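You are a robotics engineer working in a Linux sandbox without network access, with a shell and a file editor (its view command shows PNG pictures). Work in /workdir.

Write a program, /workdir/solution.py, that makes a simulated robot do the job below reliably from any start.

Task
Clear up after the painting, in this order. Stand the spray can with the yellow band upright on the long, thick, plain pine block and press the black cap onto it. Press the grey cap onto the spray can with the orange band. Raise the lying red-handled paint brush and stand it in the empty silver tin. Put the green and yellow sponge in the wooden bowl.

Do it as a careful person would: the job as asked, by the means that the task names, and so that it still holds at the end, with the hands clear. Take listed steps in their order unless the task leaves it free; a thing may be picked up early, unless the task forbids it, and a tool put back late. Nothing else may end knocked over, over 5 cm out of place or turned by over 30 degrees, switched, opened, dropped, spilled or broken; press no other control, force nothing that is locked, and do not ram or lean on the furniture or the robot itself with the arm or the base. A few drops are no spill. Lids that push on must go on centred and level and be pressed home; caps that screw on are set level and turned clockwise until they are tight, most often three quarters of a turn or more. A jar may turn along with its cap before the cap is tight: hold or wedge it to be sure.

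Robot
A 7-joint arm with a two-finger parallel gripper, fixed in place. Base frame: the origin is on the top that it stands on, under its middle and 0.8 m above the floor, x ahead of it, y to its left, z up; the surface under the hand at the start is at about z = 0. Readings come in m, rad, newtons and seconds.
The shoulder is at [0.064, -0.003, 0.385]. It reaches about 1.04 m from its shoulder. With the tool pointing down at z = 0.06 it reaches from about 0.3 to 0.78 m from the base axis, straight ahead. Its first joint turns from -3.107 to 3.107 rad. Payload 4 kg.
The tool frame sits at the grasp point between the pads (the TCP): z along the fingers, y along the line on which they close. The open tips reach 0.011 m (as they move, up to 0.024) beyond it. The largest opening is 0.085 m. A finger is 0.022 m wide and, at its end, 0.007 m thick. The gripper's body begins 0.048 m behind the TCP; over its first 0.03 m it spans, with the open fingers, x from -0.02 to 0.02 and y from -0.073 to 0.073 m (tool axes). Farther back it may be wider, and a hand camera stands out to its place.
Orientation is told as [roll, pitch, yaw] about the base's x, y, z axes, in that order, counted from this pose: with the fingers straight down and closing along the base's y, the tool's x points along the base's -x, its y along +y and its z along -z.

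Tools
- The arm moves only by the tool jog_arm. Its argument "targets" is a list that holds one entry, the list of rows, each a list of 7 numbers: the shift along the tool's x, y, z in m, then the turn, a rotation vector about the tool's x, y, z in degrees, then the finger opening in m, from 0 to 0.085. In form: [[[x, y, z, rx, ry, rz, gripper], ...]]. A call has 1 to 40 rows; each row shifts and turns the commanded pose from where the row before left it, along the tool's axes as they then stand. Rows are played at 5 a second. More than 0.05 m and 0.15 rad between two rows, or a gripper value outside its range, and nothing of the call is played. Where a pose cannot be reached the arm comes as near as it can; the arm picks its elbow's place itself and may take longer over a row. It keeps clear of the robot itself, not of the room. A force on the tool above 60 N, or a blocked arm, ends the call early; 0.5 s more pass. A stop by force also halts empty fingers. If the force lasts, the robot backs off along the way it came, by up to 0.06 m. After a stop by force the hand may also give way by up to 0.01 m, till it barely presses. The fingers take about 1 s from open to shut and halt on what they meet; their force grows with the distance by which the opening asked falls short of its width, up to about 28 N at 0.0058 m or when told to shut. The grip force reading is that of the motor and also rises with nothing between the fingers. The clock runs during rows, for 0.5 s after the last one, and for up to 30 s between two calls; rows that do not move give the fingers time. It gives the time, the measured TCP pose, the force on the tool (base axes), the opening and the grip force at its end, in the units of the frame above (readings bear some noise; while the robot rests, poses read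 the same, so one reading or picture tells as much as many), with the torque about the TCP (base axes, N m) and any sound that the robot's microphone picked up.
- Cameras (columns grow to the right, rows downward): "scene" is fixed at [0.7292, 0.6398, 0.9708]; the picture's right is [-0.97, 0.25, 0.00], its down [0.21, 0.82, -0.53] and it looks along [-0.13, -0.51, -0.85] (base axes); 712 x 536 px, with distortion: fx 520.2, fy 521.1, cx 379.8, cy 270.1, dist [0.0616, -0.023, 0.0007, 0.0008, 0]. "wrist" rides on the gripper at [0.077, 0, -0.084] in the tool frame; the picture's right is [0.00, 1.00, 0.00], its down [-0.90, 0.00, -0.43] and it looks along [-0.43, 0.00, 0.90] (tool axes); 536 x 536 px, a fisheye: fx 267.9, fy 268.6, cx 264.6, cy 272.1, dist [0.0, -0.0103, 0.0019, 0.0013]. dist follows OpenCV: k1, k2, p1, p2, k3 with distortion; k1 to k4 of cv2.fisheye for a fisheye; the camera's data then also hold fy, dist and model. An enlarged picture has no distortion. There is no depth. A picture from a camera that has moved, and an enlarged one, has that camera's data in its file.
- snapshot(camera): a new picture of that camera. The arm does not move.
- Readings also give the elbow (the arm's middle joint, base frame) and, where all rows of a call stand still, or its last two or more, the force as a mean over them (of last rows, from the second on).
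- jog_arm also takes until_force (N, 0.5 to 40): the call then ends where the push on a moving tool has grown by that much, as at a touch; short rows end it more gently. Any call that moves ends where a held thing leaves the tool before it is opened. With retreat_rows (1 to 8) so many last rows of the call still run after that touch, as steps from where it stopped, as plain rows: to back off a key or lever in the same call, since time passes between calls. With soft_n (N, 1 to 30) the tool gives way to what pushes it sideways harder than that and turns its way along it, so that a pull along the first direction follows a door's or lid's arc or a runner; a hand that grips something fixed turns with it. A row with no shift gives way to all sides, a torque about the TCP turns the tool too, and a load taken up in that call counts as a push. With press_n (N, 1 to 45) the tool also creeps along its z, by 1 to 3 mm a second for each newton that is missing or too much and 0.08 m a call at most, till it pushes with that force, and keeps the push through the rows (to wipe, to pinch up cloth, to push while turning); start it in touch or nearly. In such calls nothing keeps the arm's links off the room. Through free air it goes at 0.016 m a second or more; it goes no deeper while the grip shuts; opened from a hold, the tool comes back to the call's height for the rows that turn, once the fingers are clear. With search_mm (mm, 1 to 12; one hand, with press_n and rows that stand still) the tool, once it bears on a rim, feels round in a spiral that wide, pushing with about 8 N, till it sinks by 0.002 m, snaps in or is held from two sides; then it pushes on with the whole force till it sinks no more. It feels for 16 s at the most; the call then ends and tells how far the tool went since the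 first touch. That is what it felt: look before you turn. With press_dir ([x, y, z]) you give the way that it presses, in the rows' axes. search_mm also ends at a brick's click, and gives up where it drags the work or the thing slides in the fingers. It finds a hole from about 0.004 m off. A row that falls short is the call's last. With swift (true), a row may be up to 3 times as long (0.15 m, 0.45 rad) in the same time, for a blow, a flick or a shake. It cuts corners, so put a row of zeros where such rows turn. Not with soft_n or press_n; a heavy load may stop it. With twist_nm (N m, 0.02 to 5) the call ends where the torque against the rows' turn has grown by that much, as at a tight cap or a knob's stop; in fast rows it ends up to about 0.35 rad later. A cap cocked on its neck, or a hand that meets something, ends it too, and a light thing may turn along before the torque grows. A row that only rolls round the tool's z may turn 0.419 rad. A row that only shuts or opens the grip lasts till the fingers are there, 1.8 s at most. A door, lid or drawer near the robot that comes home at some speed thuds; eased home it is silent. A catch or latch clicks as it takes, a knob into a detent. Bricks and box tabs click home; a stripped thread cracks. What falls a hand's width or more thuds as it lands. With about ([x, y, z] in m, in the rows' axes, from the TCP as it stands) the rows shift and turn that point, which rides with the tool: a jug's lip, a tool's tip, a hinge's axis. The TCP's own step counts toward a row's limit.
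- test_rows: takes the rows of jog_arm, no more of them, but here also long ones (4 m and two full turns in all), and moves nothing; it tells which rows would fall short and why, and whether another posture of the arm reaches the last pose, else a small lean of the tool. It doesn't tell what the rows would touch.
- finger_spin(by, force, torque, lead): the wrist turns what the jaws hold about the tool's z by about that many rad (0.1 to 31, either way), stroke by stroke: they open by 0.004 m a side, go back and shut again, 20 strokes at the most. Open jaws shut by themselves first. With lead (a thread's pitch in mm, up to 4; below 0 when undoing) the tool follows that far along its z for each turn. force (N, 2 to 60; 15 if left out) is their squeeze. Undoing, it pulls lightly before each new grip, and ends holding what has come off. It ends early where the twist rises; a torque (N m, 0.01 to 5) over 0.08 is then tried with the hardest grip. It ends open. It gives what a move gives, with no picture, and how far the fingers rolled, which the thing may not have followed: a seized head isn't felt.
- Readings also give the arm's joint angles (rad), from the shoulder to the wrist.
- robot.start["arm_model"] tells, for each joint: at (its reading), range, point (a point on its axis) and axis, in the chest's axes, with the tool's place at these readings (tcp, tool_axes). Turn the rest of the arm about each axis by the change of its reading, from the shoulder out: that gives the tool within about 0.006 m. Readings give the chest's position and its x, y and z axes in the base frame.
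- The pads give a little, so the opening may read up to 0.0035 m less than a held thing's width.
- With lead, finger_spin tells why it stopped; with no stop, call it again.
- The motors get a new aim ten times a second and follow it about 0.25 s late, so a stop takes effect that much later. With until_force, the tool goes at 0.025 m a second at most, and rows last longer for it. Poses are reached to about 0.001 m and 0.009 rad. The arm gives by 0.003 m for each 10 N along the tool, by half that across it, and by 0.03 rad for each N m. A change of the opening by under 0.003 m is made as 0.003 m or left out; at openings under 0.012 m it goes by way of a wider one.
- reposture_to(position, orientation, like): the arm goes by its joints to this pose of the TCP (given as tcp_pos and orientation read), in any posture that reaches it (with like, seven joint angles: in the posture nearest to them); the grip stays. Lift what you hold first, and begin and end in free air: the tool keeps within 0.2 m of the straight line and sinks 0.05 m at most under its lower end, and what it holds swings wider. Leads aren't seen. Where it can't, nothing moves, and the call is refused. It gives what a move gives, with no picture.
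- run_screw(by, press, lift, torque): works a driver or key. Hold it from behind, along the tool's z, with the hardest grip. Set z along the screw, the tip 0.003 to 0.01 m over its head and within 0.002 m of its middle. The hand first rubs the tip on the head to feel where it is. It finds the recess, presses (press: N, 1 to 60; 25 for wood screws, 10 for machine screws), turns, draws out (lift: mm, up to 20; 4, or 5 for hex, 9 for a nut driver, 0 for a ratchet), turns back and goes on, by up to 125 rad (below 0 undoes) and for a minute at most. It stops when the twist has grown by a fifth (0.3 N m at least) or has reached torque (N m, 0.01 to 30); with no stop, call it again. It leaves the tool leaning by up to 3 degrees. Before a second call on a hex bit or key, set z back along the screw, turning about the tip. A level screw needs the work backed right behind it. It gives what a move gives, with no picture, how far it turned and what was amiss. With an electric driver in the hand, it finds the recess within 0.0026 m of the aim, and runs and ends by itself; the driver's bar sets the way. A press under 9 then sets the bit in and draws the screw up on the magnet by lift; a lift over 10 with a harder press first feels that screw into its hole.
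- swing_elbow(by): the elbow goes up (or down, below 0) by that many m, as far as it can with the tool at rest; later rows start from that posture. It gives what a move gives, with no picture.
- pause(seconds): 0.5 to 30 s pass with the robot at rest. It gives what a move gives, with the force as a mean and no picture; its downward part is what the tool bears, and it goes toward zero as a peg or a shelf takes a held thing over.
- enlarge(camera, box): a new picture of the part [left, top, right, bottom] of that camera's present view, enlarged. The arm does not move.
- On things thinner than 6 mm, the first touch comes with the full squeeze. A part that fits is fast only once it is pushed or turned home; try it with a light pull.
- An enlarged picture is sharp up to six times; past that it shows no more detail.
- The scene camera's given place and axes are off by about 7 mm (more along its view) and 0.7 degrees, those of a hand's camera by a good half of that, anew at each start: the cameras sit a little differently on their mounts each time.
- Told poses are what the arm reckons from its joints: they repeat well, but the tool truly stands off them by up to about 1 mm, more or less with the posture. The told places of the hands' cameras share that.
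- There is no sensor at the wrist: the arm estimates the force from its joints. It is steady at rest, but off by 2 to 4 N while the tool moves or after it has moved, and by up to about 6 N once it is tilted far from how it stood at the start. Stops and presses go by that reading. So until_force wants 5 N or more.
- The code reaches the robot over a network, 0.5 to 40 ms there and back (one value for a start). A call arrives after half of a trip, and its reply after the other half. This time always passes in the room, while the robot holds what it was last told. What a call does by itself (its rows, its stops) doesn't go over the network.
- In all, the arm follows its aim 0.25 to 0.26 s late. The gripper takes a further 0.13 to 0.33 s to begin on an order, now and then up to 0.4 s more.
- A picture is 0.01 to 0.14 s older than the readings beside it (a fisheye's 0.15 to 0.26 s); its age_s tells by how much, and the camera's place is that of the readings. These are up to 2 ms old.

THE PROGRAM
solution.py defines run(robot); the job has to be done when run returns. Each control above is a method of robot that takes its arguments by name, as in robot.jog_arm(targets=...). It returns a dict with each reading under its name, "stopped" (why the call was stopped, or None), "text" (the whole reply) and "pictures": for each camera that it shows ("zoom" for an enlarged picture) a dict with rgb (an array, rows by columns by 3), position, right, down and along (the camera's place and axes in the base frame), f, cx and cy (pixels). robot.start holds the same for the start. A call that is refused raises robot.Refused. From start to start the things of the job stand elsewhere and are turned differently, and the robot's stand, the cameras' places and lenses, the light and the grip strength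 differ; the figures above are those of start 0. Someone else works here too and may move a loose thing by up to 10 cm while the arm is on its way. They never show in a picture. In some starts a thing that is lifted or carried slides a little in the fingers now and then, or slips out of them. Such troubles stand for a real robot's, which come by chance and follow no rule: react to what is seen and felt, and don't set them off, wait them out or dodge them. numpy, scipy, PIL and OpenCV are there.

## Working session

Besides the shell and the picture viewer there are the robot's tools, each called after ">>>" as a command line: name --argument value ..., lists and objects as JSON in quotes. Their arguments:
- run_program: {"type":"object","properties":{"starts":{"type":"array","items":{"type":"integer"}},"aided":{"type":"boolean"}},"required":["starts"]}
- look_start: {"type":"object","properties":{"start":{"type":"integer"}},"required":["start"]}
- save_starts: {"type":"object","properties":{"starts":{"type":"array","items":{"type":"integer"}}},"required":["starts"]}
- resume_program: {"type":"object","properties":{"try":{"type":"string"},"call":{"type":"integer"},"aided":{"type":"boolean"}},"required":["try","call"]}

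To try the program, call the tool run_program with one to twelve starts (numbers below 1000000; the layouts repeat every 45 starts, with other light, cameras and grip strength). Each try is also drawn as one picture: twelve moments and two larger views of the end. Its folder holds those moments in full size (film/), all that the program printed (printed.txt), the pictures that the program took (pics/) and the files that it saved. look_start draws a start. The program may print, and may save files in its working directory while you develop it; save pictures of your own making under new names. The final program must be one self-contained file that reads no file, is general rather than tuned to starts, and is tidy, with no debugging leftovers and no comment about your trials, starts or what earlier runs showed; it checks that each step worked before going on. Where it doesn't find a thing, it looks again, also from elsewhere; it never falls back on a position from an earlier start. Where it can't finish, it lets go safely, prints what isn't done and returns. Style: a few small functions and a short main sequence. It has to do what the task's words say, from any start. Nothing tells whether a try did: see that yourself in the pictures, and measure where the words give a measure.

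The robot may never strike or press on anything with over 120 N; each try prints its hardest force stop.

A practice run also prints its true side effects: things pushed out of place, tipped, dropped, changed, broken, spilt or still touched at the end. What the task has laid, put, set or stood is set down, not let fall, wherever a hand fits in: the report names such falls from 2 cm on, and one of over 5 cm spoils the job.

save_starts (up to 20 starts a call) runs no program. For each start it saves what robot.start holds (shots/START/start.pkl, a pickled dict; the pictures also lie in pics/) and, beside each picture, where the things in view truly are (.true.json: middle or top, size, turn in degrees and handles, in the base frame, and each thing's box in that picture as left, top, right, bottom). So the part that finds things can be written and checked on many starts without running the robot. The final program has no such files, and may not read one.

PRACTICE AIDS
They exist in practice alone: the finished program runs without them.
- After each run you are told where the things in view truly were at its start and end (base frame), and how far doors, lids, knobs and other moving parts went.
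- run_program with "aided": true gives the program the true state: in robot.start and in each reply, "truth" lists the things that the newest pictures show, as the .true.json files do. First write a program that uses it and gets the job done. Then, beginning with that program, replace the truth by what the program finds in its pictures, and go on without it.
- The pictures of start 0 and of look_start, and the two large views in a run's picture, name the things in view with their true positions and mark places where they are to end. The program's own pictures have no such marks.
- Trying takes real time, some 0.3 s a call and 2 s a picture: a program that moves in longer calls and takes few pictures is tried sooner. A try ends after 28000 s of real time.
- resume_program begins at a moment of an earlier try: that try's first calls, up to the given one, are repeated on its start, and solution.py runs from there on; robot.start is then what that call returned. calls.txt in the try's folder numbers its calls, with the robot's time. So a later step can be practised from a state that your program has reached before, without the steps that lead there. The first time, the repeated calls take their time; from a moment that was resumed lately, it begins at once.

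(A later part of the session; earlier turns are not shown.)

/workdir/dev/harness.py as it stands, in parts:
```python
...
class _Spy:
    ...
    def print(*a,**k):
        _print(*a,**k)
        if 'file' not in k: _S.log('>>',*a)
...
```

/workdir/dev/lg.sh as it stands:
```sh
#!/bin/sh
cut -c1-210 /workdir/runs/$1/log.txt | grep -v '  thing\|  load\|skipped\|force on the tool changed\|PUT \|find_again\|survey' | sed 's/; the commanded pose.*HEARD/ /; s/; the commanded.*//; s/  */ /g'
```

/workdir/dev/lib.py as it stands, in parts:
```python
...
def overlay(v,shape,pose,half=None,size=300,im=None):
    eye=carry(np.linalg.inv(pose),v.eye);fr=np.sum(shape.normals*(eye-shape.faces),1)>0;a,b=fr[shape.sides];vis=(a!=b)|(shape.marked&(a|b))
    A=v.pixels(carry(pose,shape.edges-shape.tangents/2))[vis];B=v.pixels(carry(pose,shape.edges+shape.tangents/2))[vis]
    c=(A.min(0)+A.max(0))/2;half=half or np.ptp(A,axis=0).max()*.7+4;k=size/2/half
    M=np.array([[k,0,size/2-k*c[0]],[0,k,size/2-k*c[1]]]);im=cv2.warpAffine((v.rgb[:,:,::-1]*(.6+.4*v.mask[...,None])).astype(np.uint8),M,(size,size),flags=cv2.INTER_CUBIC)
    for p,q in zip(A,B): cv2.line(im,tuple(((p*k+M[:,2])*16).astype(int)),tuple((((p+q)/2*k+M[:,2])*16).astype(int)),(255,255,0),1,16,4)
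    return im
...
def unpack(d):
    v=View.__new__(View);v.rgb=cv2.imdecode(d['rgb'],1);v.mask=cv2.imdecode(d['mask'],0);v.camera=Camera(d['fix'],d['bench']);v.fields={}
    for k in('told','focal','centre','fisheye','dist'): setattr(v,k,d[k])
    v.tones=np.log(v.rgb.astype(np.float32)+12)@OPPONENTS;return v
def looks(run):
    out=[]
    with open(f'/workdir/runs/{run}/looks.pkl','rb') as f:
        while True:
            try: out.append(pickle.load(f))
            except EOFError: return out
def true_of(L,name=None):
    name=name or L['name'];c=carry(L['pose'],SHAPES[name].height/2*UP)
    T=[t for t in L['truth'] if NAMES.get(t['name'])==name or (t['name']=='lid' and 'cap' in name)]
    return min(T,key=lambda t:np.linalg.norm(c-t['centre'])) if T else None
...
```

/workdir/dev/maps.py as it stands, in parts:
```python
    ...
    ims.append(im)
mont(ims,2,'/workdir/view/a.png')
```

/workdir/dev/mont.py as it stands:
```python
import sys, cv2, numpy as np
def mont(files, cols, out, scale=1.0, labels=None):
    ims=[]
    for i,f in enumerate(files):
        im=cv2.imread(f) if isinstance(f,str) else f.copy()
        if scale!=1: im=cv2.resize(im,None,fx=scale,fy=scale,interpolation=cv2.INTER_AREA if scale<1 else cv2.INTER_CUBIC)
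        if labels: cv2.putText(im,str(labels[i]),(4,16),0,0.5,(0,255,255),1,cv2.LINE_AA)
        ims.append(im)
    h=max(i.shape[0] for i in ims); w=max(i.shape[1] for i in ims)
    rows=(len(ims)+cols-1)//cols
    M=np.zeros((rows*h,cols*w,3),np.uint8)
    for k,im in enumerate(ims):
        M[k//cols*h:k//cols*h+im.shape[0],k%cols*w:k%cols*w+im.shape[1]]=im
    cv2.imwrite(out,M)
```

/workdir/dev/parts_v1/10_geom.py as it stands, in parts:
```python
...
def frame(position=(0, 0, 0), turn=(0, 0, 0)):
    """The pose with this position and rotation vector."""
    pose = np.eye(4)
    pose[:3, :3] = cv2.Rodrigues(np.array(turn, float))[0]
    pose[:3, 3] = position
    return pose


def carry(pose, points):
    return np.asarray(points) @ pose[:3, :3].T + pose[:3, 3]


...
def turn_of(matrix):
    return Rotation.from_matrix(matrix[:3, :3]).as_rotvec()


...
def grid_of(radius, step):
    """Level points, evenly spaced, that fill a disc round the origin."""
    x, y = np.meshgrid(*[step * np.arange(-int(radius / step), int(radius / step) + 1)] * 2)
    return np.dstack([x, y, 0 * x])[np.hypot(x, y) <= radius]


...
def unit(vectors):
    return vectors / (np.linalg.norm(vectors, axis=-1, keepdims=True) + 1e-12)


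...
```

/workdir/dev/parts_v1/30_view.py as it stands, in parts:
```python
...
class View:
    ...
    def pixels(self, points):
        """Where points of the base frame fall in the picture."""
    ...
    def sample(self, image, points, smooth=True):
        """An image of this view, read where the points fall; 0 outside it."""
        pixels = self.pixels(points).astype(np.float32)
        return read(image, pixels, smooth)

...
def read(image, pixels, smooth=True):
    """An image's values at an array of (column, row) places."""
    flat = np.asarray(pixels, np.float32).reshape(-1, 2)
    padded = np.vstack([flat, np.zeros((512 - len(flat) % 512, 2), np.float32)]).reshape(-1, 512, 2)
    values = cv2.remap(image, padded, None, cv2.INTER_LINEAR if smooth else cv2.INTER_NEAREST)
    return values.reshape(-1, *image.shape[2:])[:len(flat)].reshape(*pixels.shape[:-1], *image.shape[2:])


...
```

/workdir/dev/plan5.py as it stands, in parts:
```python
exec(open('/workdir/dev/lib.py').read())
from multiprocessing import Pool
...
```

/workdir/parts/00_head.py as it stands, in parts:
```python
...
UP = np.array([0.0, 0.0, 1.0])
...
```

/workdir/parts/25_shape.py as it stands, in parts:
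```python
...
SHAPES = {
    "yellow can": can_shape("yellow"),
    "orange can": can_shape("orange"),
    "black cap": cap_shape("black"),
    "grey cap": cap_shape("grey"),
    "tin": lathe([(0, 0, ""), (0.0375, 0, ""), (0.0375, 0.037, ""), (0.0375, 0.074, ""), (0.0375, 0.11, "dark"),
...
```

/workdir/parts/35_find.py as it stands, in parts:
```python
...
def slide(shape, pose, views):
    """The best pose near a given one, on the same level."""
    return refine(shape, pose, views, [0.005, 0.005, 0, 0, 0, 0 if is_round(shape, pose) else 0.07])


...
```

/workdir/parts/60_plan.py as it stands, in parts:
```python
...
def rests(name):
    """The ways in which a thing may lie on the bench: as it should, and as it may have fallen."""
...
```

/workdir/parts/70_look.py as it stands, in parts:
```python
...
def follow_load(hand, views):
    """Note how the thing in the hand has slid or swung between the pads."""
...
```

```bash
cd /workdir; dev/lg.sh 022_start94 | cut -c1-150 | head -120
```

```text
[84 96s p25] TAKE yellow can grip [0] 0.14 [ 0.76 1.25 0. 1.6 0.03 -0.91 -0.01] [0. 0. 0.18]
[113 154s p37] BRING yellow can None 1.61 [0.519 0.056 0.038]
[147 189s p49] let go [0.5186 0.0587 0.0377] [1.2 0.3 0.7] 0.0651 [ 0.5281 -0.0477 0.0319]
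[151 194s p49] ARRANGED yellow can 1
[154 196s p51] near yellow can 0.45 err [ 0.1 -0.3 0. ] [-1. 0. 0.]
[159 202s p53] near yellow can 0.45 err [ 0.2 -0.4 0. ] [-1. 0. 0.]
[165 212s p55] near yellow can 0.44 err [ 0.2 -0.5 0. ] [-1. 0. 0.]
[172 228s p57] near yellow can 0.45 err [ 0.2 -0.5 0. ] [-1. 0. 0.]
[172 228s p57] found yellow can 0.44/0.44/0.40 shown 1.0/1.0 err [ 0.2 -0.5 0. ] [-1. 0. 0.]
[172 228s p57] TAKE yellow can grip [1] 0.36 [0.4 1.14 0. 1.42 0.48 1.05 0.98] [0. 0. 0.18]
[201 269s p69] BRING yellow can block 1.08 [0.402 0.39 0.143]
[222 298s p75] let go [0.4024 0.3922 0.1434] [1.6 0.1 0.3] 0.0655 [0.4031 0.3949 0.0379]
[229 305s p77] near yellow can 0.53 err [ 0. 0.8 -0.3] [0. 0. 1.]
[229 305s p77] found yellow can 0.53/0.54/0.46 shown 0.9/1.0 err [ 0. 0.8 -0.3] [0. 0. 1.]
[229 305s p77] TAKE black cap grip [4] 1.56 [ 1.06 1.16 0. 2.16 -1.95 -0.72 -0.23] [0. 0. 0.14]
[257 339s p87] BRING black cap None 1.64 [0.521 0.115 0.037]
[282 371s p93] let go [0.522 0.1146 0.0377] [1.5 0.5 4. ] 0.0648 [0.514 0.1451 0.0335]
[286 377s p93] ARRANGED black cap 1
[289 378s p95] near black cap 0.53 err [-1.1 1.8 0. ] [-1. 0. 0.]
[295 387s p97] near black cap 0.6 err [-0.8 1.3 0. ] [-1. 0. 0.]
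[295 387s p97] found black cap 0.62/0.63/0.54 shown 1.0/1.0 err [-0.8 1.3 0. ] [-1. 0. 0.]
[295 387s p97] TAKE black cap grip [8] 1.9 [ 0.6 1.37 0. 1.02 0.54 1.48 -1.96] [0. 0. 0.14]
[322 416s p109] BRING black cap None 1.67 [0.522 0.086 0.03 ]
[330 430s p111] reposture_to STOP the held thing left the tool None [ 0.3 -0.2 0.4] [0.5356 0.0956 0.0895] 0.0366
[330 430s p111] ARRANGE trouble the held thing left the tool
[330 430s p111] RECOVER [0.536 0.096 0.09 ]
[331 432s p111] LOST black cap [0.536 0.097 0.089]
[335 436s p113] near black cap 0.58 err [-0.4 -2.2 0. ] [0. 0. 1.]
[340 443s p115] near black cap 0.53 err [-0.2 -1.2 0. ] [0. 0. 1.]
[340 443s p115] found black cap 0.48/0.35/0.55 shown 1.0/1.0 err [-0.2 -1.2 0. ] [0. 0. 1.]
[340 443s p115] ARRANGE no plan black cap 2
[340 443s p115] TAKE black cap grip [0] 0.12 [0.16 1.01 0. 1.58 0. 0.55 0.1 ] [0. 0. 0.14]
[364 469s p125] BRING black cap yellow can 0.39 [0.404 0.395 0.216]
[384 490s p133] >> black cap: it is upside down
[384 490s p133] RECOVER [0.403 0.396 0.248]
[388 496s p133] BRING black cap None 5.94 [0.521 0.12 0.031]
[409 518s p141] let go [0.518 0.1194 0.0307] [1.9 1. 1.5] 0.0655 [0.5201 0.1201 0.0508]
[416 525s p143] near black cap 0.54 at [0.519 0.119 0.026] [0. 0. 1.]
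[420 530s p145] near black cap 0.55 at [0.52 0.12 0.026] [0. 0. 1.]
[420 530s p145] found black cap 0.55/0.51/0.53 shown 1.0/1.0 at [0.52 0.12 0.026] [0. 0. 1.]
[420 530s p145] TAKE black cap grip [0] 0.12 [0.26 0.96 0. 1.75 0. 0.43 0.01] [0. 0. 0.14]
[443 552s p155] BRING black cap yellow can 0.38 [0.403 0.395 0.216]
[464 572s p163] >> black cap: it is upside down
[464 572s p163] RECOVER [0.403 0.395 0.247]
[468 578s p163] BRING black cap None 5.95 [0.52 0.12 0.031]
[489 601s p171] let go [0.5175 0.1195 0.0294] [-0.8 0. 2. ] 0.0648 [0.5221 0.1206 0.0503]
[496 608s p173] near black cap 0.53 err [-1.2 -0.3 0. ] [0. 0. 1.]
[500 612s p175] near black cap 0.55 err [-0.5 0. 0. ] [0. 0. 1.]
[500 612s p175] found black cap 0.54/0.50/0.53 shown 1.0/1.0 err [-0.5 0. 0. ] [0. 0. 1.]
[500 612s p175] TAKE black cap grip [0] 0.12 [0.26 0.96 0. 1.75 0. 0.43 0. ] [0. 0. 0.14]
[523 636s p185] BRING black cap yellow can 0.38 [0.403 0.394 0.216]
[544 657s p193] >> black cap: it is upside down
[544 657s p193] RECOVER [0.404 0.395 0.248]
[548 662s p193] BRING black cap None 5.94 [0.52 0.12 0.031]
[569 684s p201] let go [0.5201 0.1199 0.027 ] [1.1 0.8 0.6] 0.0648 [0.5211 0.1202 0.0511]
[576 692s p203] near black cap 0.54 err [-2.1 0. 0. ] [0. 0. 1.]
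[580 696s p205] near black cap 0.55 err [-0.6 0.7 -0. ] [-0. 0. -1.]
[580 696s p205] found black cap 0.51/0.45/0.52 shown 1.0/1.0 err [-0.6 0.7 -0. ] [-0. 0. -1.]
[580 696s p205] TAKE black cap grip [9] 1.9 [ 0.66 1.2 0. 2.24 -0.76 -1.05 -0.28] [0. 0. 0.14]
[605 727s p215] BRING black cap None 3.9 [0.521 0.117 0.037]
[625 753s p221] let go [0.5212 0.1166 0.0377] [ 1.9 -0.9 2.9] 0.0655 [0.527 0.0947 0.0339]
[632 760s p223] near black cap 0.62 err [-0.6 0.7 0. ] [1. 0. 0.]
[632 760s p223] found black cap 0.59/0.43/0.65 shown 1.0/1.0 err [-0.6 0.7 0. ] [1. 0. 0.]
[632 760s p223] TAKE black cap grip [7] 1.56 [ 0.51 1.15 0. 1.36 0.46 1.05 -2.07] [0. 0. 0.14]
[657 788s p233] BRING black cap yellow can 1.14 [0.407 0.391 0.212]
[686 820s p241] jog_arm STOP None HEARD snap [ 3.2 -1.2 19.3] [0.4056 0.3929 0.2132] 0.0648
[687 820s p241] let go [0.4056 0.393 0.2133] [ 2.5 -0.5 10.7] 0.0648 [0.4024 0.3959 0.1854]
[694 828s p243] near black cap 0.62 err [-1.5 1.4 -0.6] [ 0.05 -0.04 1. ]
[694 828s p243] found black cap 0.62/0.64/0.54 shown 1.0/1.0 err [-1.5 1.4 -0.6] [ 0.05 -0.04 1. ]
[694 828s p243] TAKE grey cap grip [6] 1.62 [ 0.96 1.45 0. 2.24 -1.45 -1.08 -0.62] [0. 0. 0.14]
[723 863s p253] BRING grey cap None 1.28 [0.481 0.076 0.039]
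[744 887s p259] let go [0.4807 0.0759 0.0478] [ 1.5 -0.3 2.3] 0.0644 [0.4753 0.1052 0.0422]
[748 893s p259] ARRANGED grey cap 1
[751 894s p261] near grey cap 0.61 at [0.489 0.032 0.026] [ 0. 0. -1.]
[756 902s p263] near grey cap 0.62 at [0.489 0.032 0.026] [ 0. 0. -1.]
[756 902s p263] found grey cap 0.60/0.60/0.52 shown 1.0/1.0 at [0.489 0.032 0.026] [ 0. 0. -1.]
[756 902s p263] TAKE grey cap grip [11] 1.53 [0.2 1.22 0. 1.24 0.19 1.25 0.21] [0. 0. 0.14]
[782 934s p273] BRING grey cap None 0.66 [0.483 0.04 0.03 ]
[787 938s p275] ARRANGE trouble it slipped out of the fingers
[787 938s p275] RECOVER [0.483 0.04 0.09 ]
[788 940s p275] LOST grey cap [0.483 0.04 0.09 ]
[789 940s p275] jog_arm STOP stopped in row 1: the held thing left the tool None [1.6 0. 1.2] [0.4831 0.0404 0.0923] 0.0
[789 940s p275] >> backing out: stopped in row 1: the held thing left the tool
[794 944s p277] near grey cap 0.57 err [-0.4 0.3 0. ] [ 0. 0. -1.]
[799 951s p279] near grey cap 0.63 err [-0.4 0.5 0. ] [ 0. 0. -1.]
[799 951s p279] found grey cap 0.64/0.65/0.53 shown 1.0/1.0 err [-0.4 0.5 0. ] [ 0. 0. -1.]
[799 951s p279] TAKE grey cap grip [11] 1.5 [0.15 1.21 0. 1.27 0.07 1.26 0.07] [0. 0. 0.14]
[823 979s p289] BRING grey cap None 0.6 [0.483 0.04 0.03 ]
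[833 991s p293] let go [0.4827 0.0401 0.0297] [1.6 0.1 2.6] 0.0648 [0.4799 0.0398 0.0515]
[837 996s p293] ARRANGED grey cap 2
[840 997s p295] near grey cap 0.55 err [-0.4 0.1 0. ] [ 0. 0. -1.]
[845 1004s p297] near grey cap 0.61 err [-0.3 0.1 0. ] [ 0. 0. -1.]
[845 1004s p297] found grey cap 0.63/0.63/0.53 shown 1.0/1.0 err [-0.3 0.1 0. ] [ 0. 0. -1.]
[845 1004s p297] TAKE grey cap grip [9] 1.64 [ 0.68 1.18 0. 2.16 -1.3 -0.88 -0.26] [0. 0. 0.14]
[870 1033s p307] BRING grey cap None 3.96 [0.481 0.117 0.037]
[891 1059s p313] let go [0.4816 0.1162 0.0381] [ 1. -0.2 2. ] 0.0655 [0.4876 0.0953 0.0326]
[898 1066s p315] near grey cap 0.72 err [-0.1 1.2 0. ] [1. 0. 0.]
[898 1066s p315] found grey cap 0.69/0.63/0.67 shown 1.0/1.0 err [-0.1 1.2 0. ] [1. 0. 0.]
[898 1066s p315] TAKE grey cap grip [7] 1.83 [ 0.52 1.25 0. 1.2 0.36 1.32 -1.88] [0. 0. 0.14]
[915 1087s p321] RECOVER [0.487 0.126 0.051]
[919 1093s p321] TAKE grey cap grip [7] 2.3 [ 0.81 1.23 0. 2.28 -0.94 -1.07 -1.53] [0. 0. 0.14]
[929 1107s p323] >> grey cap: things have moved
[929 1107s p323] RECOVER [0.483 0.124 0.176]
[930 1110s p323] TAKE grey cap grip [7] 1.72 [ 0.77 1.08 0. 2.27 -1.08 -0.77 -1.19] [0. 0. 0.14]
[957 1133s p335] BRING grey cap orange can 1.05 [0.442 0.238 0.176]
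[985 1167s p343] jog_arm STOP None HEARD snap [ 0.1 -3. 15.1] [0.4407 0.2404 0.1746] 0.0648
[986 1168s p343] let go [0.4406 0.2405 0.1746] [ 1.1 -1. 8.6] 0.0648 [0.439 0.2461 0.1477]
[993 1176s p345] near grey cap 0.59 err [-1. 2. 0.] [ 0.01 -0.01 1. ]
[993 1176s p345] found grey cap 0.59/0.53/0.58 shown 1.0/1.0 err [-1. 2. 0.] [ 0.01 -0.01 1. ]
[993 1176s p345] SCEN brush 1 True
[993 1176s p345] DRAW [ 0. -0.05 0. ]
[1015 1212s p353] near brush 0.68 err [ 0.6 -0.4 -0.5] [0. 0. 1.]
[1019 1216s p355] near brush 0.71 err [ 0.7 -0.5 -0.5] [0. 0. 1.]
[1019 1216s p355] found brush 0.69/0.73/0.57 shown 1.0/1.0 err [ 0.7 -0.5 -0.5] [0. 0. 1.]
[1019 1216s p355] TAKE brush grip [1, 17] 1.35 [ 0.26 1.05 0. 1.48 0. 0.61 -1.55] [0. 0. 0.12]
[1044 1250s p365] BRING brush tin 1.29 [0.948 0.128 0.193]
[1071 1287s p377] let go [0.9555 0.1257 0.2002] [-1.3 -1.4 1.9] 0.0307 [0.9783 0.126 0.1184]
[1079 1298s p379] near brush 0.61 err [0.3 0.8 2.7] [-0.91 0.01 -0.41]
[1079 1298s p379] found brush 0.61/0.63/0.53 shown 0.7/1.0 err [0.3 0.8 2.7] [-0.91 0.01 -0.41]
[1079 1298s p379] ARRANGE no plan sponge 2
```

```bash
cd /workdir && cut -c1-190 runs/022_start98/log.txt | sed 's/; the commanded pose.*HEARD/ /; s/  */ /g' | sed -n 2,60p
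```

```text
[35 45s p9] skipped station [ 0.73 -0.13 0.3 ]
[84 98s p25] survey {'yellow can': [0.572, 0.5], 'orange can': [0.513, 0.184], 'black cap': [0.369, 0.127], 'grey cap': [0.44, 0.043], 'tin': [0.914, 0.086], 'bowl': [0.493, -0.133], 'block'
[84 98s p25] TAKE yellow can grip [0] 0.11 [ 0.77 1.22 0. 1.84 0.02 -1.11 -0. ] [0. 0. 0.18]
[92 138s p27] thing yellow can 0.50/0.52/0.43 shown 0.5/1.0 err [ 1.2 0.1 -0.3]
[96 142s p29] thing yellow can 0.49/0.51/0.42 shown 0.6/1.0 err [ 1. 0. -0.3]
[100 145s p31] thing yellow can 0.49/0.50/0.39 shown 0.8/0.8 err [ 1.6 -0.1 -0.3]
[104 149s p33] thing yellow can 0.49/0.50/0.39 shown 0.9/0.7 err [ 1.5 0.1 -0.3]
[108 153s p35] thing yellow can 0.46/0.47/0.39 shown 0.9/0.6 err [ 1.9 1. -0.3]
[113 159s p37] load yellow can 0.40/0.35/0.39 shown 0.9/0.6 err [ 0.2 0.2 -0.6] slid [0. 0.] -0.0 0.0656 30.2
[113 159s p37] BRING yellow can None 1.88 [0.492 0.469 0.038]
[120 170s p39] load yellow can 0.41/0.34/0.19 shown 0.8/0.7 err [-0.8 0.3 0.4] slid [-0. -1.] 0.01 0.0656 30.3
[123 174s p39] PUT yellow can None 1.88 [ 0.65 1.25 0. 0.96 -0.42 1.04 -1.13] [0. 0. 0.1]
[127 176s p41] load yellow can 0.35/0.29/0.22 shown 0.8/0.7 err [-0.1 0.7 1.7] slid [-1. -2.] 0.01 0.0656 30.2
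[131 180s p43] load yellow can 0.33/0.27/0.19 shown 0.8/0.7 err [-0.4 0.4 1.6] slid [-1. -2.] 0.01 0.0656 30.5
[132 184s p43] jog_arm STOP stopped in row 16: the force on the tool changed by as much as was asked None [
[132 184s p43] let go [0.4933 0.4695 0.0374] [-1.4 -0.5 -1.9] 0.0656 [0.4144 0.539 0.0344]
[136 189s p43] ARRANGED yellow can 1
[136 189s p43] find_again yellow can
[139 190s p45] near yellow can 0.46 err [-1. 0.2 0. ] [-1. 0. 0.]
[143 196s p47] near yellow can 0.47 err [-0.5 0.4 0. ] [-1. 0. 0.]
[147 202s p49] near yellow can 0.48 err [-0.6 0.5 0. ] [-1. 0. 0.]
[152 211s p51] near yellow can 0.48 err [-0.6 0.4 0. ] [-1. 0. 0.]
[152 211s p51] found yellow can 0.42/0.42/0.07 shown 1.0/0.0 err [-0.6 0.4 0. ] [-1. 0. 0.]
[152 211s p51] TAKE yellow can grip [1] 0.32 [ 0.59 1.31 0. 0.89 -0.56 1.15 -1.03] [0. 0. 0.18]
[160 227s p53] thing yellow can 0.46/0.40/0.46 shown 1.0/1.0 err [-0.8 0.3 0. ]
[164 231s p55] thing yellow can 0.46/0.41/0.46 shown 1.0/1.0 err [-1. 0.3 0. ]
[168 236s p57] thing yellow can 0.46/0.40/0.47 shown 1.0/1.0 err [-0.9 0.3 0. ]
[172 240s p59] thing yellow can 0.41/0.39/0.36 shown 1.0/0.9 err [-1.7 0.4 0. ]
[176 245s p61] thing yellow can 0.29/0.28/0.24 shown 1.0/0.8 err [-1.7 0.4 0. ]
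[181 250s p63] load yellow can 0.28/0.24/0.27 shown 0.9/0.8 err [ 0.2 -0.1 0.4] slid [0. 0.] 0.0 0.0656 30.3
[181 250s p63] BRING yellow can block 1.32 [0.322 0.37 0.143]
[185 258s p63] reposture_to STOP the held thing left the tool None [-2.1 0.4 0.7] [0.4424 0.5245 0.0991] 0.0264
[185 258s p63] >> yellow can: the held thing left the tool; the commanded pose is now the measured one
[185 258s p63] RECOVER [0.442 0.524 0.099]
[186 260s p63] LOST yellow can [0.443 0.524 0.099]
[187 264s p63] find_again yellow can
[190 265s p65] near yellow can 0.31 err [-11.2 -0.7 0. ] [-1. 0. 0.]
[195 272s p67] near yellow can 0.37 err [-3.8 -6.6 0. ] [-1. 0. 0.]
[201 282s p69] near yellow can 0.38 err [-4.5 -6.2 0. ] [-1. 0. 0.]
[207 295s p71] near yellow can 0.38 err [-3.8 -6.4 0. ] [-1. 0. 0.]
[220 320s p74] skipped station [ 0.44 -0.13 0.42]
[220 320s p74] skipped station [ 0.73 -0.13 0.3 ]
[243 358s p82] near yellow can 0.51 err [0.9 1. 0. ] [-1. 0. 0.]
[243 358s p82] found yellow can 0.48/0.43/0.48 shown 1.0/0.8 err [0.9 1. 0. ] [-1. 0. 0.]
[243 358s p82] TAKE yellow can grip [0] 0.86 [ 0.77 1.5 0. 0.65 -1.12 0.53 -0.39] [0. 0. 0.18]
[250 369s p84] thing yellow can 0.46/0.40/0.47 shown 1.0/0.8 err [-0.1 0.4 0. ]
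[254 374s p86] thing yellow can 0.47/0.42/0.47 shown 1.0/0.8 err [-0.1 0.4 0. ]
[258 379s p88] thing yellow can 0.46/0.40/0.47 shown 0.9/0.7 err [-0.3 0.4 0. ]
[262 384s p90] thing yellow can 0.43/0.37/0.44 shown 0.9/0.6 err [ 0.6 -1.1 0. ]
[266 388s p92] thing yellow can 0.40/0.36/0.39 shown 0.9/0.7 err [-0.7 -0.2 0. ]
[270 392s p94] thing yellow can 0.40/0.36/0.39 shown 0.9/0.7 err [-0.2 -0.5 0. ]
[270 392s p94] >> yellow can: things have moved
[270 392s p94] RECOVER [0.59 0.708 0.086]
[274 402s p94] TAKE yellow can grip [2] 0.97 [ 0.79 1.52 0. 0.55 -0.89 0.54 -0.49] [0. 0. 0.18]
[280 406s p96] thing yellow can 0.41/0.38/0.39 shown 1.0/0.8 err [-0.2 -0.7 0. ]
[284 412s p98] thing yellow can 0.42/0.39/0.39 shown 0.9/0.8 err [-0.3 -0.6 0. ]
[288 417s p100] thing yellow can 0.45/0.45/0.38 shown 0.9/0.7 err [-0.2 -0.8 0. ]
[292 422s p102] thing yellow can 0.41/0.38/0.38 shown 0.9/0.7 err [ 1.2 -1.5 0. ]
[296 426s p104] thing yellow can 0.24/0.22/0.14 shown 0.8/0.6 err [ 0.2 -5.5 0. ]
```

```bash
cd /workdir && cut -c1-190 runs/022_start98/log.txt | sed 's/; the commanded pose.*HEARD/ /; s/  */ /g' | sed -n 61,72p; echo ...; dev/lg.sh 022_start98 | awk '/TAKE black cap|TAKE grey/{f=1} f' | grep -v 'near\|RECOVER' | cut -c1-140 | tail -50; dev/lg.sh 022_start94 | tail -12 | cut -c1-140
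cd dev; cat > fl.py <<'E'
exec(open('/workdir/dev/lib.py').read())
ims=[]
for L in looks('022_start94'):
    if L['what']=='near' and L['n'] in (335,340,416,420,576,580,756,799) or L['what']=='thing' and L['n'] in (346,350,354,426,430,434,160,235,239,243):
        V=[unpack(d) for d in L['views']];n=L['name']
        if 'cap' not in n: continue
        p=L['result'][0] if 'result' in L else L['pose'];c=carry(p,.026*UP)
        s=[slide(SHAPES[n],frame(c*[1,1,0])@r,V[:1])[1] for r in (rests(n)[0],rests(n)[2])]
        v=V[0];x,y=v.pixels(c);h=0.06*268/np.linalg.norm(c-v.eye);k=100/h
        im=cv2.warpAffine(v.rgb[:,:,::-1].copy(),np.array([[k,0,100-k*x],[0,k,100-k*y]]),(200,200),flags=cv2.INTER_CUBIC);im=(255*(im/255)**.6).astype(np.uint8)
        cv2.putText(im,f"{L['n']} {s[0]:.2f} {s[1]:.2f}",(2,14),0,.5,(255,255,255));ims.append(im)
mont(ims,6,'/workdir/view/a.png')
E
python fl.py
```

```text
[301 431s p106] load yellow can 0.33/0.32/0.15 shown 0.8/0.4 err [-0.5 0.8 1.2] slid [-2. 8.] -0.05 0.0664 30.4
[301 431s p106] BRING yellow can block 1.44 [0.329 0.359 0.146]
[306 439s p108] load yellow can 0.35/0.34/0.13 shown 0.7/0.7 err [-12.8 -2.5 5. ] slid [-12. 3.] 0.04 0.0656 27.9
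[306 439s p108] thing block 0.52/0.07/0.52 shown 0.0/1.0 err [ 1.7 -0.3 0. ]
[313 446s p110] load yellow can 0.31/0.35/0.08 shown 0.7/0.7 err [-15.1 -3. -3.4] slid [-15. 6.] 0.01 0.0656 28.4
[313 446s p110] thing block 0.64/0.07/0.64 shown 0.0/1.0 err [ 1.7 -0.3 0. ]
[321 456s p112] load yellow can 0.29/0.32/0.24 shown 0.7/0.7 err [ -4.9 -12.7 -1.9] slid [-15. 6.] 0.01 0.0652 27.4
[321 456s p112] thing block 0.65/0.07/0.65 shown 0.0/1.0 err [ 1.7 -0.3 0. ]
[326 460s p114] load yellow can 0.33/0.34/0.29 shown 0.7/0.8 err [ 0.5 -13.3 -1.5] slid [-12. 3.] 0.03 0.0652 27.5
[326 460s p114] thing block 0.52/0.07/0.53 shown 0.0/0.9 err [ 1.7 -0.3 0. ]
[328 463s p114] PUT yellow can block 1.44 [ 0.17 1.33 0. 2.08 1.54 -1.46 0.27] [0. 0. 0.1]
[332 465s p116] load yellow can 0.31/0.28/0.29 shown 0.7/0.8 err [ 2.5 -12.4 -3.2] slid [-12. 3.] 0.03 0.0652 27.7
...
[616 918s p205] TAKE black cap grip [9] 1.66 [ 0.6 1.33 0. 1.04 -0.91 1.07 -0.53] [0. 0. 0.14]
[646 956s p217] BRING black cap None 1.59 [0.597 0.002 0.031]
[679 990s p229] let go [ 0.6025 -0.0011 0.0236] [-2. 1.3 1.2] 0.0648 [ 6.009e-01 -1.000e-04 5.580e-02]
[683 996s p229] ARRANGED black cap 2
[703 1025s p237] found black cap 0.47/0.47/0.40 shown 1.0/1.0 at [ 0.602 -0.001 0.026] [0. 0. 1.]
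[757 1118s p252] >> black cap: the yellow can is nowhere to be seen
[816 1229s p269] >> black cap: the yellow can is nowhere to be seen
[875 1341s p286] >> black cap: the yellow can is nowhere to be seen
[876 1353s p286] TAKE grey cap grip [4] 1.5 [ 0.74 1.18 0. 2.25 -1.26 -0.85 -0.39] [0. 0. 0.14]
[902 1382s p296] BRING grey cap None 1.6 [0.449 0.513 0.039]
[928 1418s p302] let go [0.4432 0.5175 0.0374] [-0.7 -1.6 3.2] 0.0656 [0.4193 0.5349 0.0349]
[932 1423s p302] ARRANGED grey cap 1
[940 1431s p306] found grey cap 0.67/0.64/0.61 shown 1.0/1.0 err [ 0.7 -0.5 0. ] [-1. 0. 0.]
[940 1431s p306] TAKE grey cap grip [9] 1.65 [1.25 1.41 0. 0.79 0.72 1.29 0.93] [0. 0. 0.14]
[971 1469s p318] BRING grey cap None 1.57 [0.443 0.518 0.029]
[991 1493s p324] let go [0.4436 0.5185 0.0311] [-2.2 -1. 0.5] 0.0648 [0.4406 0.5206 0.0538]
[995 1499s p324] ARRANGED grey cap 2
[1002 1505s p328] found grey cap 0.54/0.55/0.48 shown 1.0/1.0 at [0.441 0.521 0.026] [ 0. 0. -1.]
[1002 1505s p328] TAKE grey cap grip [9] 1.65 [ 1.25 1.2 0. 1.64 -1.26 -0.71 0.39] [0. 0. 0.14]
[1028 1538s p338] BRING grey cap None 4.24 [0.443 0.518 0.037]
[1063 1579s p348] let go [0.4426 0.5177 0.0366] [-1.8 0. 0.1] 0.0656 [0.4609 0.5043 0.0329]
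[1070 1586s p350] found grey cap 0.61/0.61/0.54 shown 1.0/1.0 err [ 0.9 -0.4 0. ] [1. 0. 0.]
[1070 1586s p350] TAKE grey cap grip [5] 1.51 [ 1.3 1.52 0. 0.62 0.81 1.45 -2.22] [0. 0. 0.14]
[1095 1612s p360] BRING grey cap orange can 1.06 [0.513 0.188 0.177]
[1129 1654s p370] jog_arm STOP None HEARD snap [-4.1 -1.5 17.7] [0.5137 0.1836 0.1743] 0.0648
[1130 1655s p370] let go [0.5138 0.1836 0.1743] [-3.6 -1.6 9.7] 0.0648 [0.5138 0.183 0.1477]
[1137 1663s p372] found grey cap 0.64/0.61/0.59 shown 1.0/1.0 at [0.515 0.184 0.172] [ 0.01 -0.01 1. ]
[1137 1663s p372] SCEN brush 1 True
[1137 1663s p372] DRAW [-0.05 0. -0. ]
[1164 1699s p382] found brush 0.66/0.65/0.61 shown 1.0/1.0 at [0.616 0.298 0.008] [0. 0. 1.]
[1164 1699s p382] TAKE brush grip [1, 17] 1.29 [ 0.41 1.35 0. 0.69 0. 1.1 -0.69] [0. 0. 0.12]
[1192 1727s p394] BRING brush tin 1.21 [0.897 0.086 0.193]
[1195 1734s p394] reposture_to STOP the held thing left the tool None [-1.7 2.3 -0.7] [0.7387 0.2422 0.1142] 0.0
[1195 1734s p394] >> brush: the held thing left the tool
[1196 1735s p394] LOST brush [0.739 0.242 0.114]
[1205 1747s p398] found brush 0.68/0.63/0.63 shown 0.6/1.0 at [0.678 0.268 0.008] [0. 0. 1.]
[1205 1747s p398] TAKE brush grip [7, 23] 1.42 [ 0.4 1.35 0. 0.72 0.14 0.92 -0.66] [0. 0. 0.12]
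[1229 1773s p408] BRING brush tin 1.04 [0.894 0.086 0.189]
[1257 1811s p418] let go [0.8922 0.0873 0.1925] [-2.3 0.9 2.6] 0.0308 [0.9211 0.0874 0.1171]
[1283 1852s p426] found brush 0.57/0.57/0.07 shown 1.0/0.0 err [1.4 0.9 2.4] [-0.91 0.02 -0.41]
[1283 1852s p426] ARRANGE no plan sponge 2
[1283 1852s p426] DRAW [ 0. -0.05 0. ]
[1305 1891s p434] found sponge 0.66/0.67/0.58 shown 1.0/1.0 err [ 2.3 -0.4 0. ] [0. 0. 1.]
[1305 1891s p434] TAKE sponge grip [3] 0.94 [0.56 1.52 0. 0.31 0.22 1.18 2.11] [0. 0. 0.13]
[1330 1926s p444] BRING sponge bowl 2.01 [ 0.499 -0.113 0.06 ]
[1357 1961s p454] let go [ 0.4987 -0.1108 0.0559] [-4.3 -2.5 2.6] 0.0468 [ 0.4933 -0.1317 0.0288]
[1376 1990s p460] found sponge 0.61/0.66/0.49 shown 1.0/1.0 at [ 0.494 -0.132 0.04 ] [-0.18 -0.07 0.98]
[1376 1990s p460] >> not done: yellow can to block
[1376 1990s p460] >> not done: black cap to yellow can
[1376 1990s p460] end cpu 438
[1079 1298s p379] near brush 0.61 err [0.3 0.8 2.7] [-0.91 0.01 -0.41]
[1079 1298s p379] found brush 0.61/0.63/0.53 shown 0.7/1.0 err [0.3 0.8 2.7] [-0.91 0.01 -0.41]
[1079 1298s p379] ARRANGE no plan sponge 2
[1079 1298s p379] TAKE sponge grip [7] 1.18 [0.87 1.59 0. 0.37 0.82 1.12 1.47] [0. 0. 0.13]
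[1110 1332s p391] BRING sponge bowl 1.54 [ 0.451 -0.157 0.061]
[1137 1363s p401] let go [ 0.4498 -0.1599 0.0591] [1.7 2.9 2.5] 0.0462 [ 0.4444 -0.1692 0.02 ]
[1144 1371s p403] near sponge 0.5 err [ 0.9 0.5 -0.6] [-0.02 -0.02 1. ]
[1149 1378s p405] near sponge 0.43 err [ 0.8 0.8 -0.6] [-0.02 -0.03 1. ]
[1157 1392s p407] near sponge 0.49 err [ 1.1 0.5 -0.4] [-0.04 -0.06 1. ]
[1165 1409s p409] near sponge 0.5 err [ 0.6 0.4 -1.3] [0.03 0.04 1. ]
[1165 1409s p409] found sponge 0.51/0.47/0.49 shown 1.0/1.0 err [ 0.6 0.4 -1.3] [0.03 0.04 1. ]
[1165 1409s p409] end cpu 265
```

View /workdir/view/a.png

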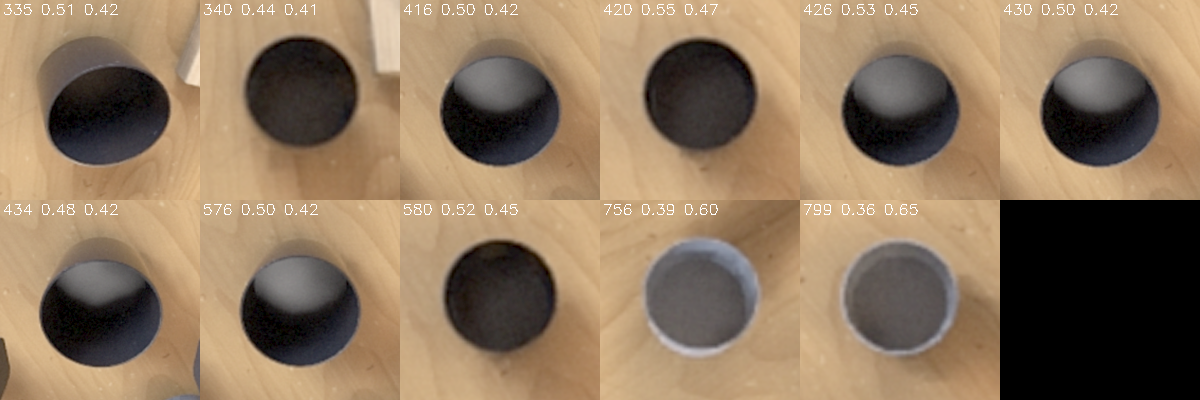

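```bash
cd /workdir/dev && cut -c1-190 ../runs/022_start98/log.txt | sed 's/; the commanded pose.*HEARD/ /; s/  */ /g' | sed -n 73,84p; cat > fl2.py <<'E'
exec(open('/workdir/dev/lib.py').read())
def rough(v,c):
    g=grid_of(.027,.002);t=v.sample(cv2.GaussianBlur(v.tones[...,0],(0,0),1),c+g)
    if v.sample(v.mask,c+g,False).mean()<.99: return None
    x,y=g[:,:2].T/.027;A=np.c_[x*0+1,x,y];r=t-A@np.linalg.lstsq(A,t,rcond=None)[0];return r.std()
ims=[]
for run in sorted(glob.glob('/workdir/runs/02[012]*')):
    run=run.split('/')[-1];out=[]
    for L in looks(run):
        if L['what'] in('near','thing') and L['name']=='black cap':
            p=L['result'][0] if 'result' in L else L['pose'];c=carry(p,.026*UP)
            if abs(p[2,2])<.9 or c[2]>.04: continue
            v=unpack(L['views'][0]);c[2]=.052;r=rough(v,c)
            if r is None: continue
            d=c-v.eye;out.append(f"{L['n']}:{r:.3f}@{np.degrees(np.arccos(-unit(d)[2])):.0f}")
            if len(out)==1:
                x,y=v.pixels(c);h=0.06*268/np.linalg.norm(c-v.eye);k=75/h
                im=cv2.warpAffine(v.rgb[:,:,::-1].copy(),np.array([[k,0,75-k*x],[0,k,75-k*y]]),(150,150),flags=cv2.INTER_CUBIC);ims.append((255*(im/255)**.6).astype(np.uint8))
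    print(run,*out)
mont(ims,5,'/workdir/view/a.png')
E
python fl2.py
```

```text
[332 465s p116] thing block 0.53/0.13/0.54 shown 0.0/0.7 err [ 1.7 -0.3 0. ]
[336 469s p118] load yellow can 0.34/0.31/0.33 shown 0.8/0.8 err [ 2. -11.5 -4. ] slid [-12. 5.] 0.05 0.0652 27.8
[336 469s p118] thing block 0.44/0.13/0.42 shown 0.1/0.6 err [ 1.7 -0.3 0. ]
[337 473s p118] jog_arm STOP stopped in row 15: the force on the tool changed by as much as was asked None 
[337 473s p118] let go [0.3278 0.3639 0.1579] [-2.7 0.1 -3.3] 0.0652 [0.3258 0.3718 0.0402]
[338 474s p118] jog_arm STOP None HEARD thud [-2.5 0.3 -0.7] [0.3274 0.3635 0.1575] 0.0848
[341 478s p118] find_again yellow can
[344 479s p120] near yellow can 0.23 err [ 60.3 -428.2 800. ] [-1. 0. 0.]
[355 499s p122] near yellow can 0.21 at [0.155 0.294 0.033] [-1. 0. 0.]
[359 506s p124] near yellow can 0.21 err [ 148.9 -343.8 800. ] [-1. 0. 0.]
[365 519s p126] near yellow can 0.2 err [ 60. -428.7 800. ] [-1. 0. 0.]
[380 552s p129] skipped station [ 0.44 -0.13 0.42]
020_start47 167:0.067@17 171:0.115@21 175:0.090@27 179:0.182@43
020_start55 159:0.101@21 163:0.113@26 167:0.167@33 171:0.285@52
021_start93 158:0.151@20 162:0.170@25 166:0.155@32 170:0.162@53 188:0.148@20 192:0.164@25 196:0.152@32 200:0.227@52
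021_start94 147:0.127@20 151:0.146@24 155:0.133@31 159:0.163@49
021_start95 147:0.107@21 151:0.132@25 155:0.178@32 159:0.298@50
021_start96 167:0.066@17 171:0.105@20 175:0.091@25 179:0.190@42
021_start97 154:0.131@21 158:0.144@25 162:0.131@32 166:0.159@50
021_start98 147:0.092@21 151:0.103@26 155:0.131@32 159:0.325@49
022_start94 240:0.167@3 244:0.174@4 248:0.184@5 252:0.229@8 335:0.207@35 340:0.094@11 347:0.424@20 351:0.494@24 355:0.515@31 359:0.115@49 416:0.498@25 420:0.117@7 426:0.450@20 430:0.520@24 434:0.514@31 438:0.117@49 496:0.522@24 500:0.113@7 506:0.471@20 510:0.511@24 514:0.509@31 518:0.119@49 576:0.512@24 580:0.117@7 588:0.200@5 592:0.197@6 596:0.178@7 600:0.265@11
022_start98 525:0.157@43 529:0.136@53 533:0.096@66 537:0.236@92 686:0.124@5 691:0.077@39 698:0.098@3 703:0.167@20
```

View /workdir/view/a.png

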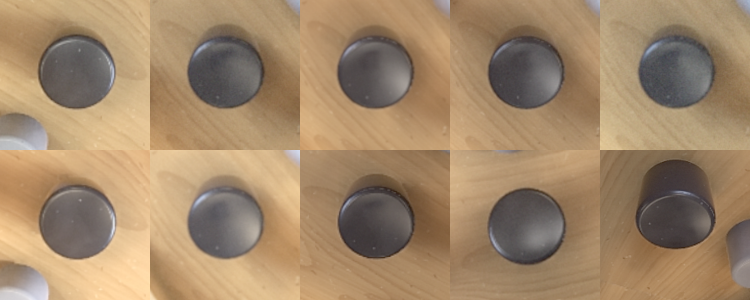

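```bash
cd /workdir/dev && cat > lc.py <<'E'
exec(open('/workdir/dev/lib.py').read())
ims=[];LL=[L for L in looks('022_start98') if L['name']=='yellow can' and L['what']=='load']
for L,N in zip(LL,LL[1:]):
    if L['n'] in (113,301,306,313,326,332):
        v=unpack(L['views'][0]);t=true_of(L);print(L['n'],{k:t[k] for k in t if k in('centre','tilt','yaw','axis','up')},carry(np.linalg.inv(L['tool']),t['centre']),np.linalg.inv(L['tool'])[:3]@N['pose'][:,2] if 0 else '')
        ims.append(overlay(v,SHAPES['yellow can'],L['tool']@np.linalg.inv(N['tool'])@N['pose'],size=400))
mont(ims,3,'/workdir/view/a.png');print(t)
E
python lc.py; grep -h 'load yellow' ../runs/02[01]*/log.txt | awk '{print $7}' | cut -d/ -f1 | sort | uniq -c | tr '\n' ' '; grep -h 'load yellow' ../runs/02[01]*/log.txt | sed 's/.*err//' | tr -d '[]' | awk '{e=sqrt($1*$1+$2*$2+$3*$3); if(e>3) print}' | head
```

```text
113 {'centre': [0.572, 0.499, 0.124], 'yaw': 98.0, 'tilt': 0} [-0.013 -0.     0.01 ] 
301 {'centre': [0.579, 0.728, 0.064], 'yaw': 70.0, 'tilt': 90} [-0.017  0.001  0.015] 
306 {'centre': [0.615, 0.671, 0.087], 'yaw': -29.0, 'tilt': 62} [-0.016 -0.     0.02 ] 
313 {'centre': [0.704, 0.511, 0.115], 'yaw': -24.0, 'tilt': 30} [-0.016  0.     0.021] 
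326 {'centre': [0.385, 0.425, 0.162], 'yaw': 46.0, 'tilt': 8} [-0.021 -0.     0.023] 
332 {'centre': [0.324, 0.383, 0.19], 'yaw': 54.0, 'tilt': 15} [-0.021 -0.     0.023] 
{'name': 'black spray paint can', 'centre': [0.324, 0.383, 0.19], 'size': [0.066, 0.066, 0.179], 'yaw': 54.0, 'tilt': 15, 'foot_top_z': [0.092, 0.289]}
      2 0.42       3 0.43       5 0.44       5 0.45       2 0.46       5 0.47       4 0.48       5 0.49       6 0.50       2 0.51       1 0.52       1 0.53       1 0.55 
```

View /workdir/view/a.png

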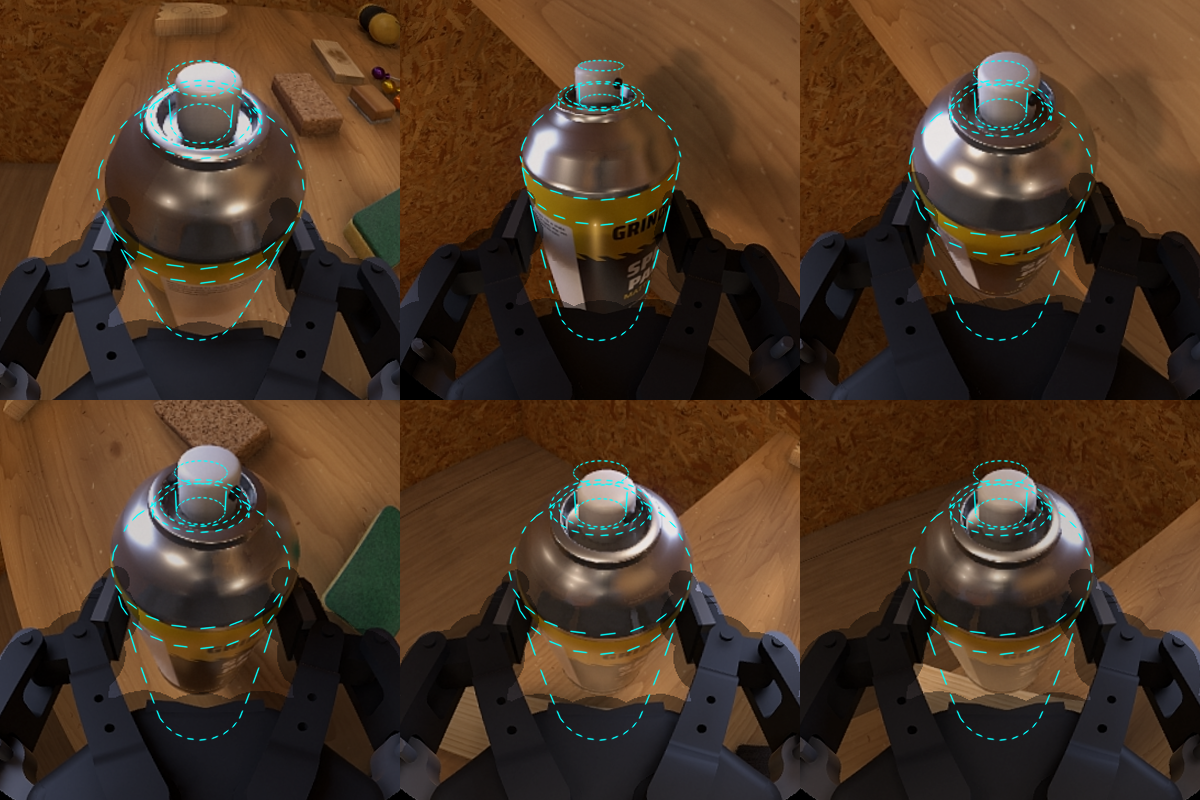

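```bash
cd /workdir/dev && cat > ld1.py <<'E'
exec(open('/workdir/dev/lib.py').read())
from multiprocessing import Pool
cv2.setNumThreads(1)
if len(sys.argv)>2: exec(open(sys.argv[2]).read())
class H: pass
def cases():
    C=[]
    for run in sorted(glob.glob('/workdir/runs/02[0-9]*')):
        run=run.split('/')[-1]
        if run.startswith('022'): continue
        LL=[L for L in looks(run) if L['what']=='load']
        for k,(L,N) in enumerate(zip(LL,LL[1:])):
            t=true_of(L)
            if t and N['name']==L['name'] and N['n']-L['n']<12:
                held=np.linalg.inv(N['tool'])@N['pose'];c=carry(L['tool']@held,SHAPES[L['name']].height/2*UP)
                if np.linalg.norm(c-t['centre'])<(.006 if L['name']=='sponge' else .004): C.append((run,L,held))
    return C
def one(k):
    run,L,held=C[k];rng=np.random.default_rng(k);V=[unpack(d) for d in L['views']];o=[]
    for ang,sh in ((0,0),(0,.012),(.15,.003),(.33,.005)):
        a=rng.uniform(0,6.28);h=H();h.load,h.pose=L['name'],L['tool'];h.held=frame((sh*np.cos(a),0,sh*np.sin(a)),(0,ang*rng.choice([-1,1]),0))@held
        t=time.process_time();follow_load(h,V);d=h.held@np.linalg.inv(held);o.append((np.linalg.norm(d[:3,3])*1e3,abs(turn_of(d)[1]),time.process_time()-t))
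    return L['name'],o
if __name__=='__main__':
    C=cases();by={}
    for k,c in enumerate(C): by.setdefault(c[1]['name'],[]).append(k)
    J=[k for n in by for k in by[n][::max(1,len(by[n])//int(sys.argv[1]))]];R={}
    for n,o in Pool(2).imap(one,J): R.setdefault(n,[]).append(o)
    for n,o in R.items():
        o=np.array(o);print(f'{n:11s}',len(o),*[f'| med {np.median(o[:,j,0]):.1f}mm {np.median(o[:,j,1]):.2f} bad {np.mean((o[:,j,0]>5)|(o[:,j,1]>.1)):.2f}' for j in range(4)],f'{o[:,:,2].mean():.1f}s')
E
time python ld1.py 20; grep -h '  load' ../runs/02[01]*/log.txt ../runs/019*/log.txt | sed 's/.*load //; s/ [0-9.]*\/.*slid//' | tr -d '[]' | awk '{a=$(NF-2); if(a>0.09||a<-0.09) print}' | sort | uniq -c | head -30
```

```text
yellow can  34 | med 0.0mm 0.00 bad 0.00 | med 0.7mm 0.01 bad 0.00 | med 4.0mm 0.09 bad 0.44 | med 10.9mm 0.22 bad 0.62 0.3s
black cap   30 | med 0.0mm 0.00 bad 0.00 | med 0.7mm 0.03 bad 0.00 | med 2.2mm 0.11 bad 0.60 | med 3.6mm 0.24 bad 0.97 0.2s
grey cap    30 | med 0.0mm 0.00 bad 0.00 | med 0.8mm 0.03 bad 0.00 | med 2.5mm 0.13 bad 0.83 | med 4.1mm 0.21 bad 1.00 0.2s
brush       38 | med 0.0mm 0.00 bad 0.00 | med 1.5mm 0.01 bad 0.13 | med 1.6mm 0.01 bad 0.13 | med 2.9mm 0.02 bad 0.26 0.2s
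sponge      22 | med 0.0mm 0.00 bad 0.00 | med 3.1mm 0.01 bad 0.32 | med 4.1mm 0.15 bad 0.77 | med 5.0mm 0.25 bad 0.86 0.2s
      1 black cap -1.  0. -0.11 0.0659 29.3
      1 black cap -1.  0. -0.11 0.0659 29.5
      1 black cap -1.  0. -0.11 0.0659 29.7
      1 black cap -1.  0. -0.11 0.0659 29.9
      1 black cap 0. 1. -0.11 0.066 23.1
      1 black cap 0. 1. -0.11 0.066 23.8
      1 black cap 0. 1. -0.11 0.066 23.9
      1 black cap 0. 1. -0.11 0.066 24.0
      1 grey cap -1. -2. 0.13 0.0648 20.9
      1 grey cap -1. -2. 0.13 0.0648 21.0
      2 grey cap -1. -2. 0.13 0.0648 21.2
      2 grey cap -1. -2. 0.13 0.0648 21.3
      1 grey cap -1. -2. 0.13 0.0648 21.7
      1 grey cap -5. -3. 0.13 0.0648 20.8
      1 grey cap -5. -3. 0.13 0.0648 20.9
      2 grey cap -5. -3. 0.13 0.0648 21.0
      1 grey cap -5. -3. 0.13 0.0648 21.1
      1 grey cap -5. -3. 0.13 0.0648 21.2
      1 grey cap -5. -3. 0.13 0.0648 21.5
      2 grey cap -5. -3. 0.13 0.0648 21.7
      1 grey cap -5. -3. 0.13 0.0648 21.9
      1 grey cap -7. -4. 0.17 0.0648 20.9
      1 grey cap -7. -4. 0.17 0.0648 21.0
      2 grey cap -7. -4. 0.17 0.0648 21.1
      1 grey cap -7. -4. 0.17 0.0648 21.2
      1 grey cap -7. -4. 0.17 0.0648 21.4
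      1 grey cap -7. -4. 0.17 0.0648 21.6
      1 grey cap 1. 1. -0.11 0.0659 28.8
      1 grey cap 1. 1. -0.11 0.0659 29.1
      1 grey cap 1. 1. -0.11 0.0659 29.5
real	1m12.662s
user	2m15.777s
sys	0m6.943s
```

```bash
cd /workdir/dev && cat > ld2.py <<'E'
exec(open('/workdir/dev/lib.py').read())
for run in sorted(glob.glob('/workdir/runs/02[0-9]*')):
    run=run.split('/')[-1];LL=[L for L in looks(run) if L['what']=='load'];o='';last=None
    for L,N in zip(LL,LL[1:]):
        t=true_of(L);n=L['name']
        if not t or N['name']!=n or N['n']-L['n']>12 or n in('brush','sponge'): last=None;continue
        p=L['tool']@np.linalg.inv(N['tool'])@N['pose'];est=np.degrees(np.arccos(np.clip(p[2,2],-1,1)))
        if abs(est-t.get('tilt',-99))>3: o+=(f' {n}:' if last!=n else '')+f" {est:.0f}/{t.get('tilt')}";last=n
    print(run,o[:600])
E
python ld2.py
```

```text
020_start47 
020_start55 
021_start93 
021_start94 
021_start95 
021_start96 
021_start97 
021_start98 
022_start94  black cap: 0/180 0/180 0/180 0/179 black cap: 0/180 0/180 0/176 0/174 180/173 black cap: 0/180 0/180 0/180 0/180
022_start98  yellow can: 71/62 43/30 24/10 0/15 black cap: 157/154 grey cap: 90/85
```

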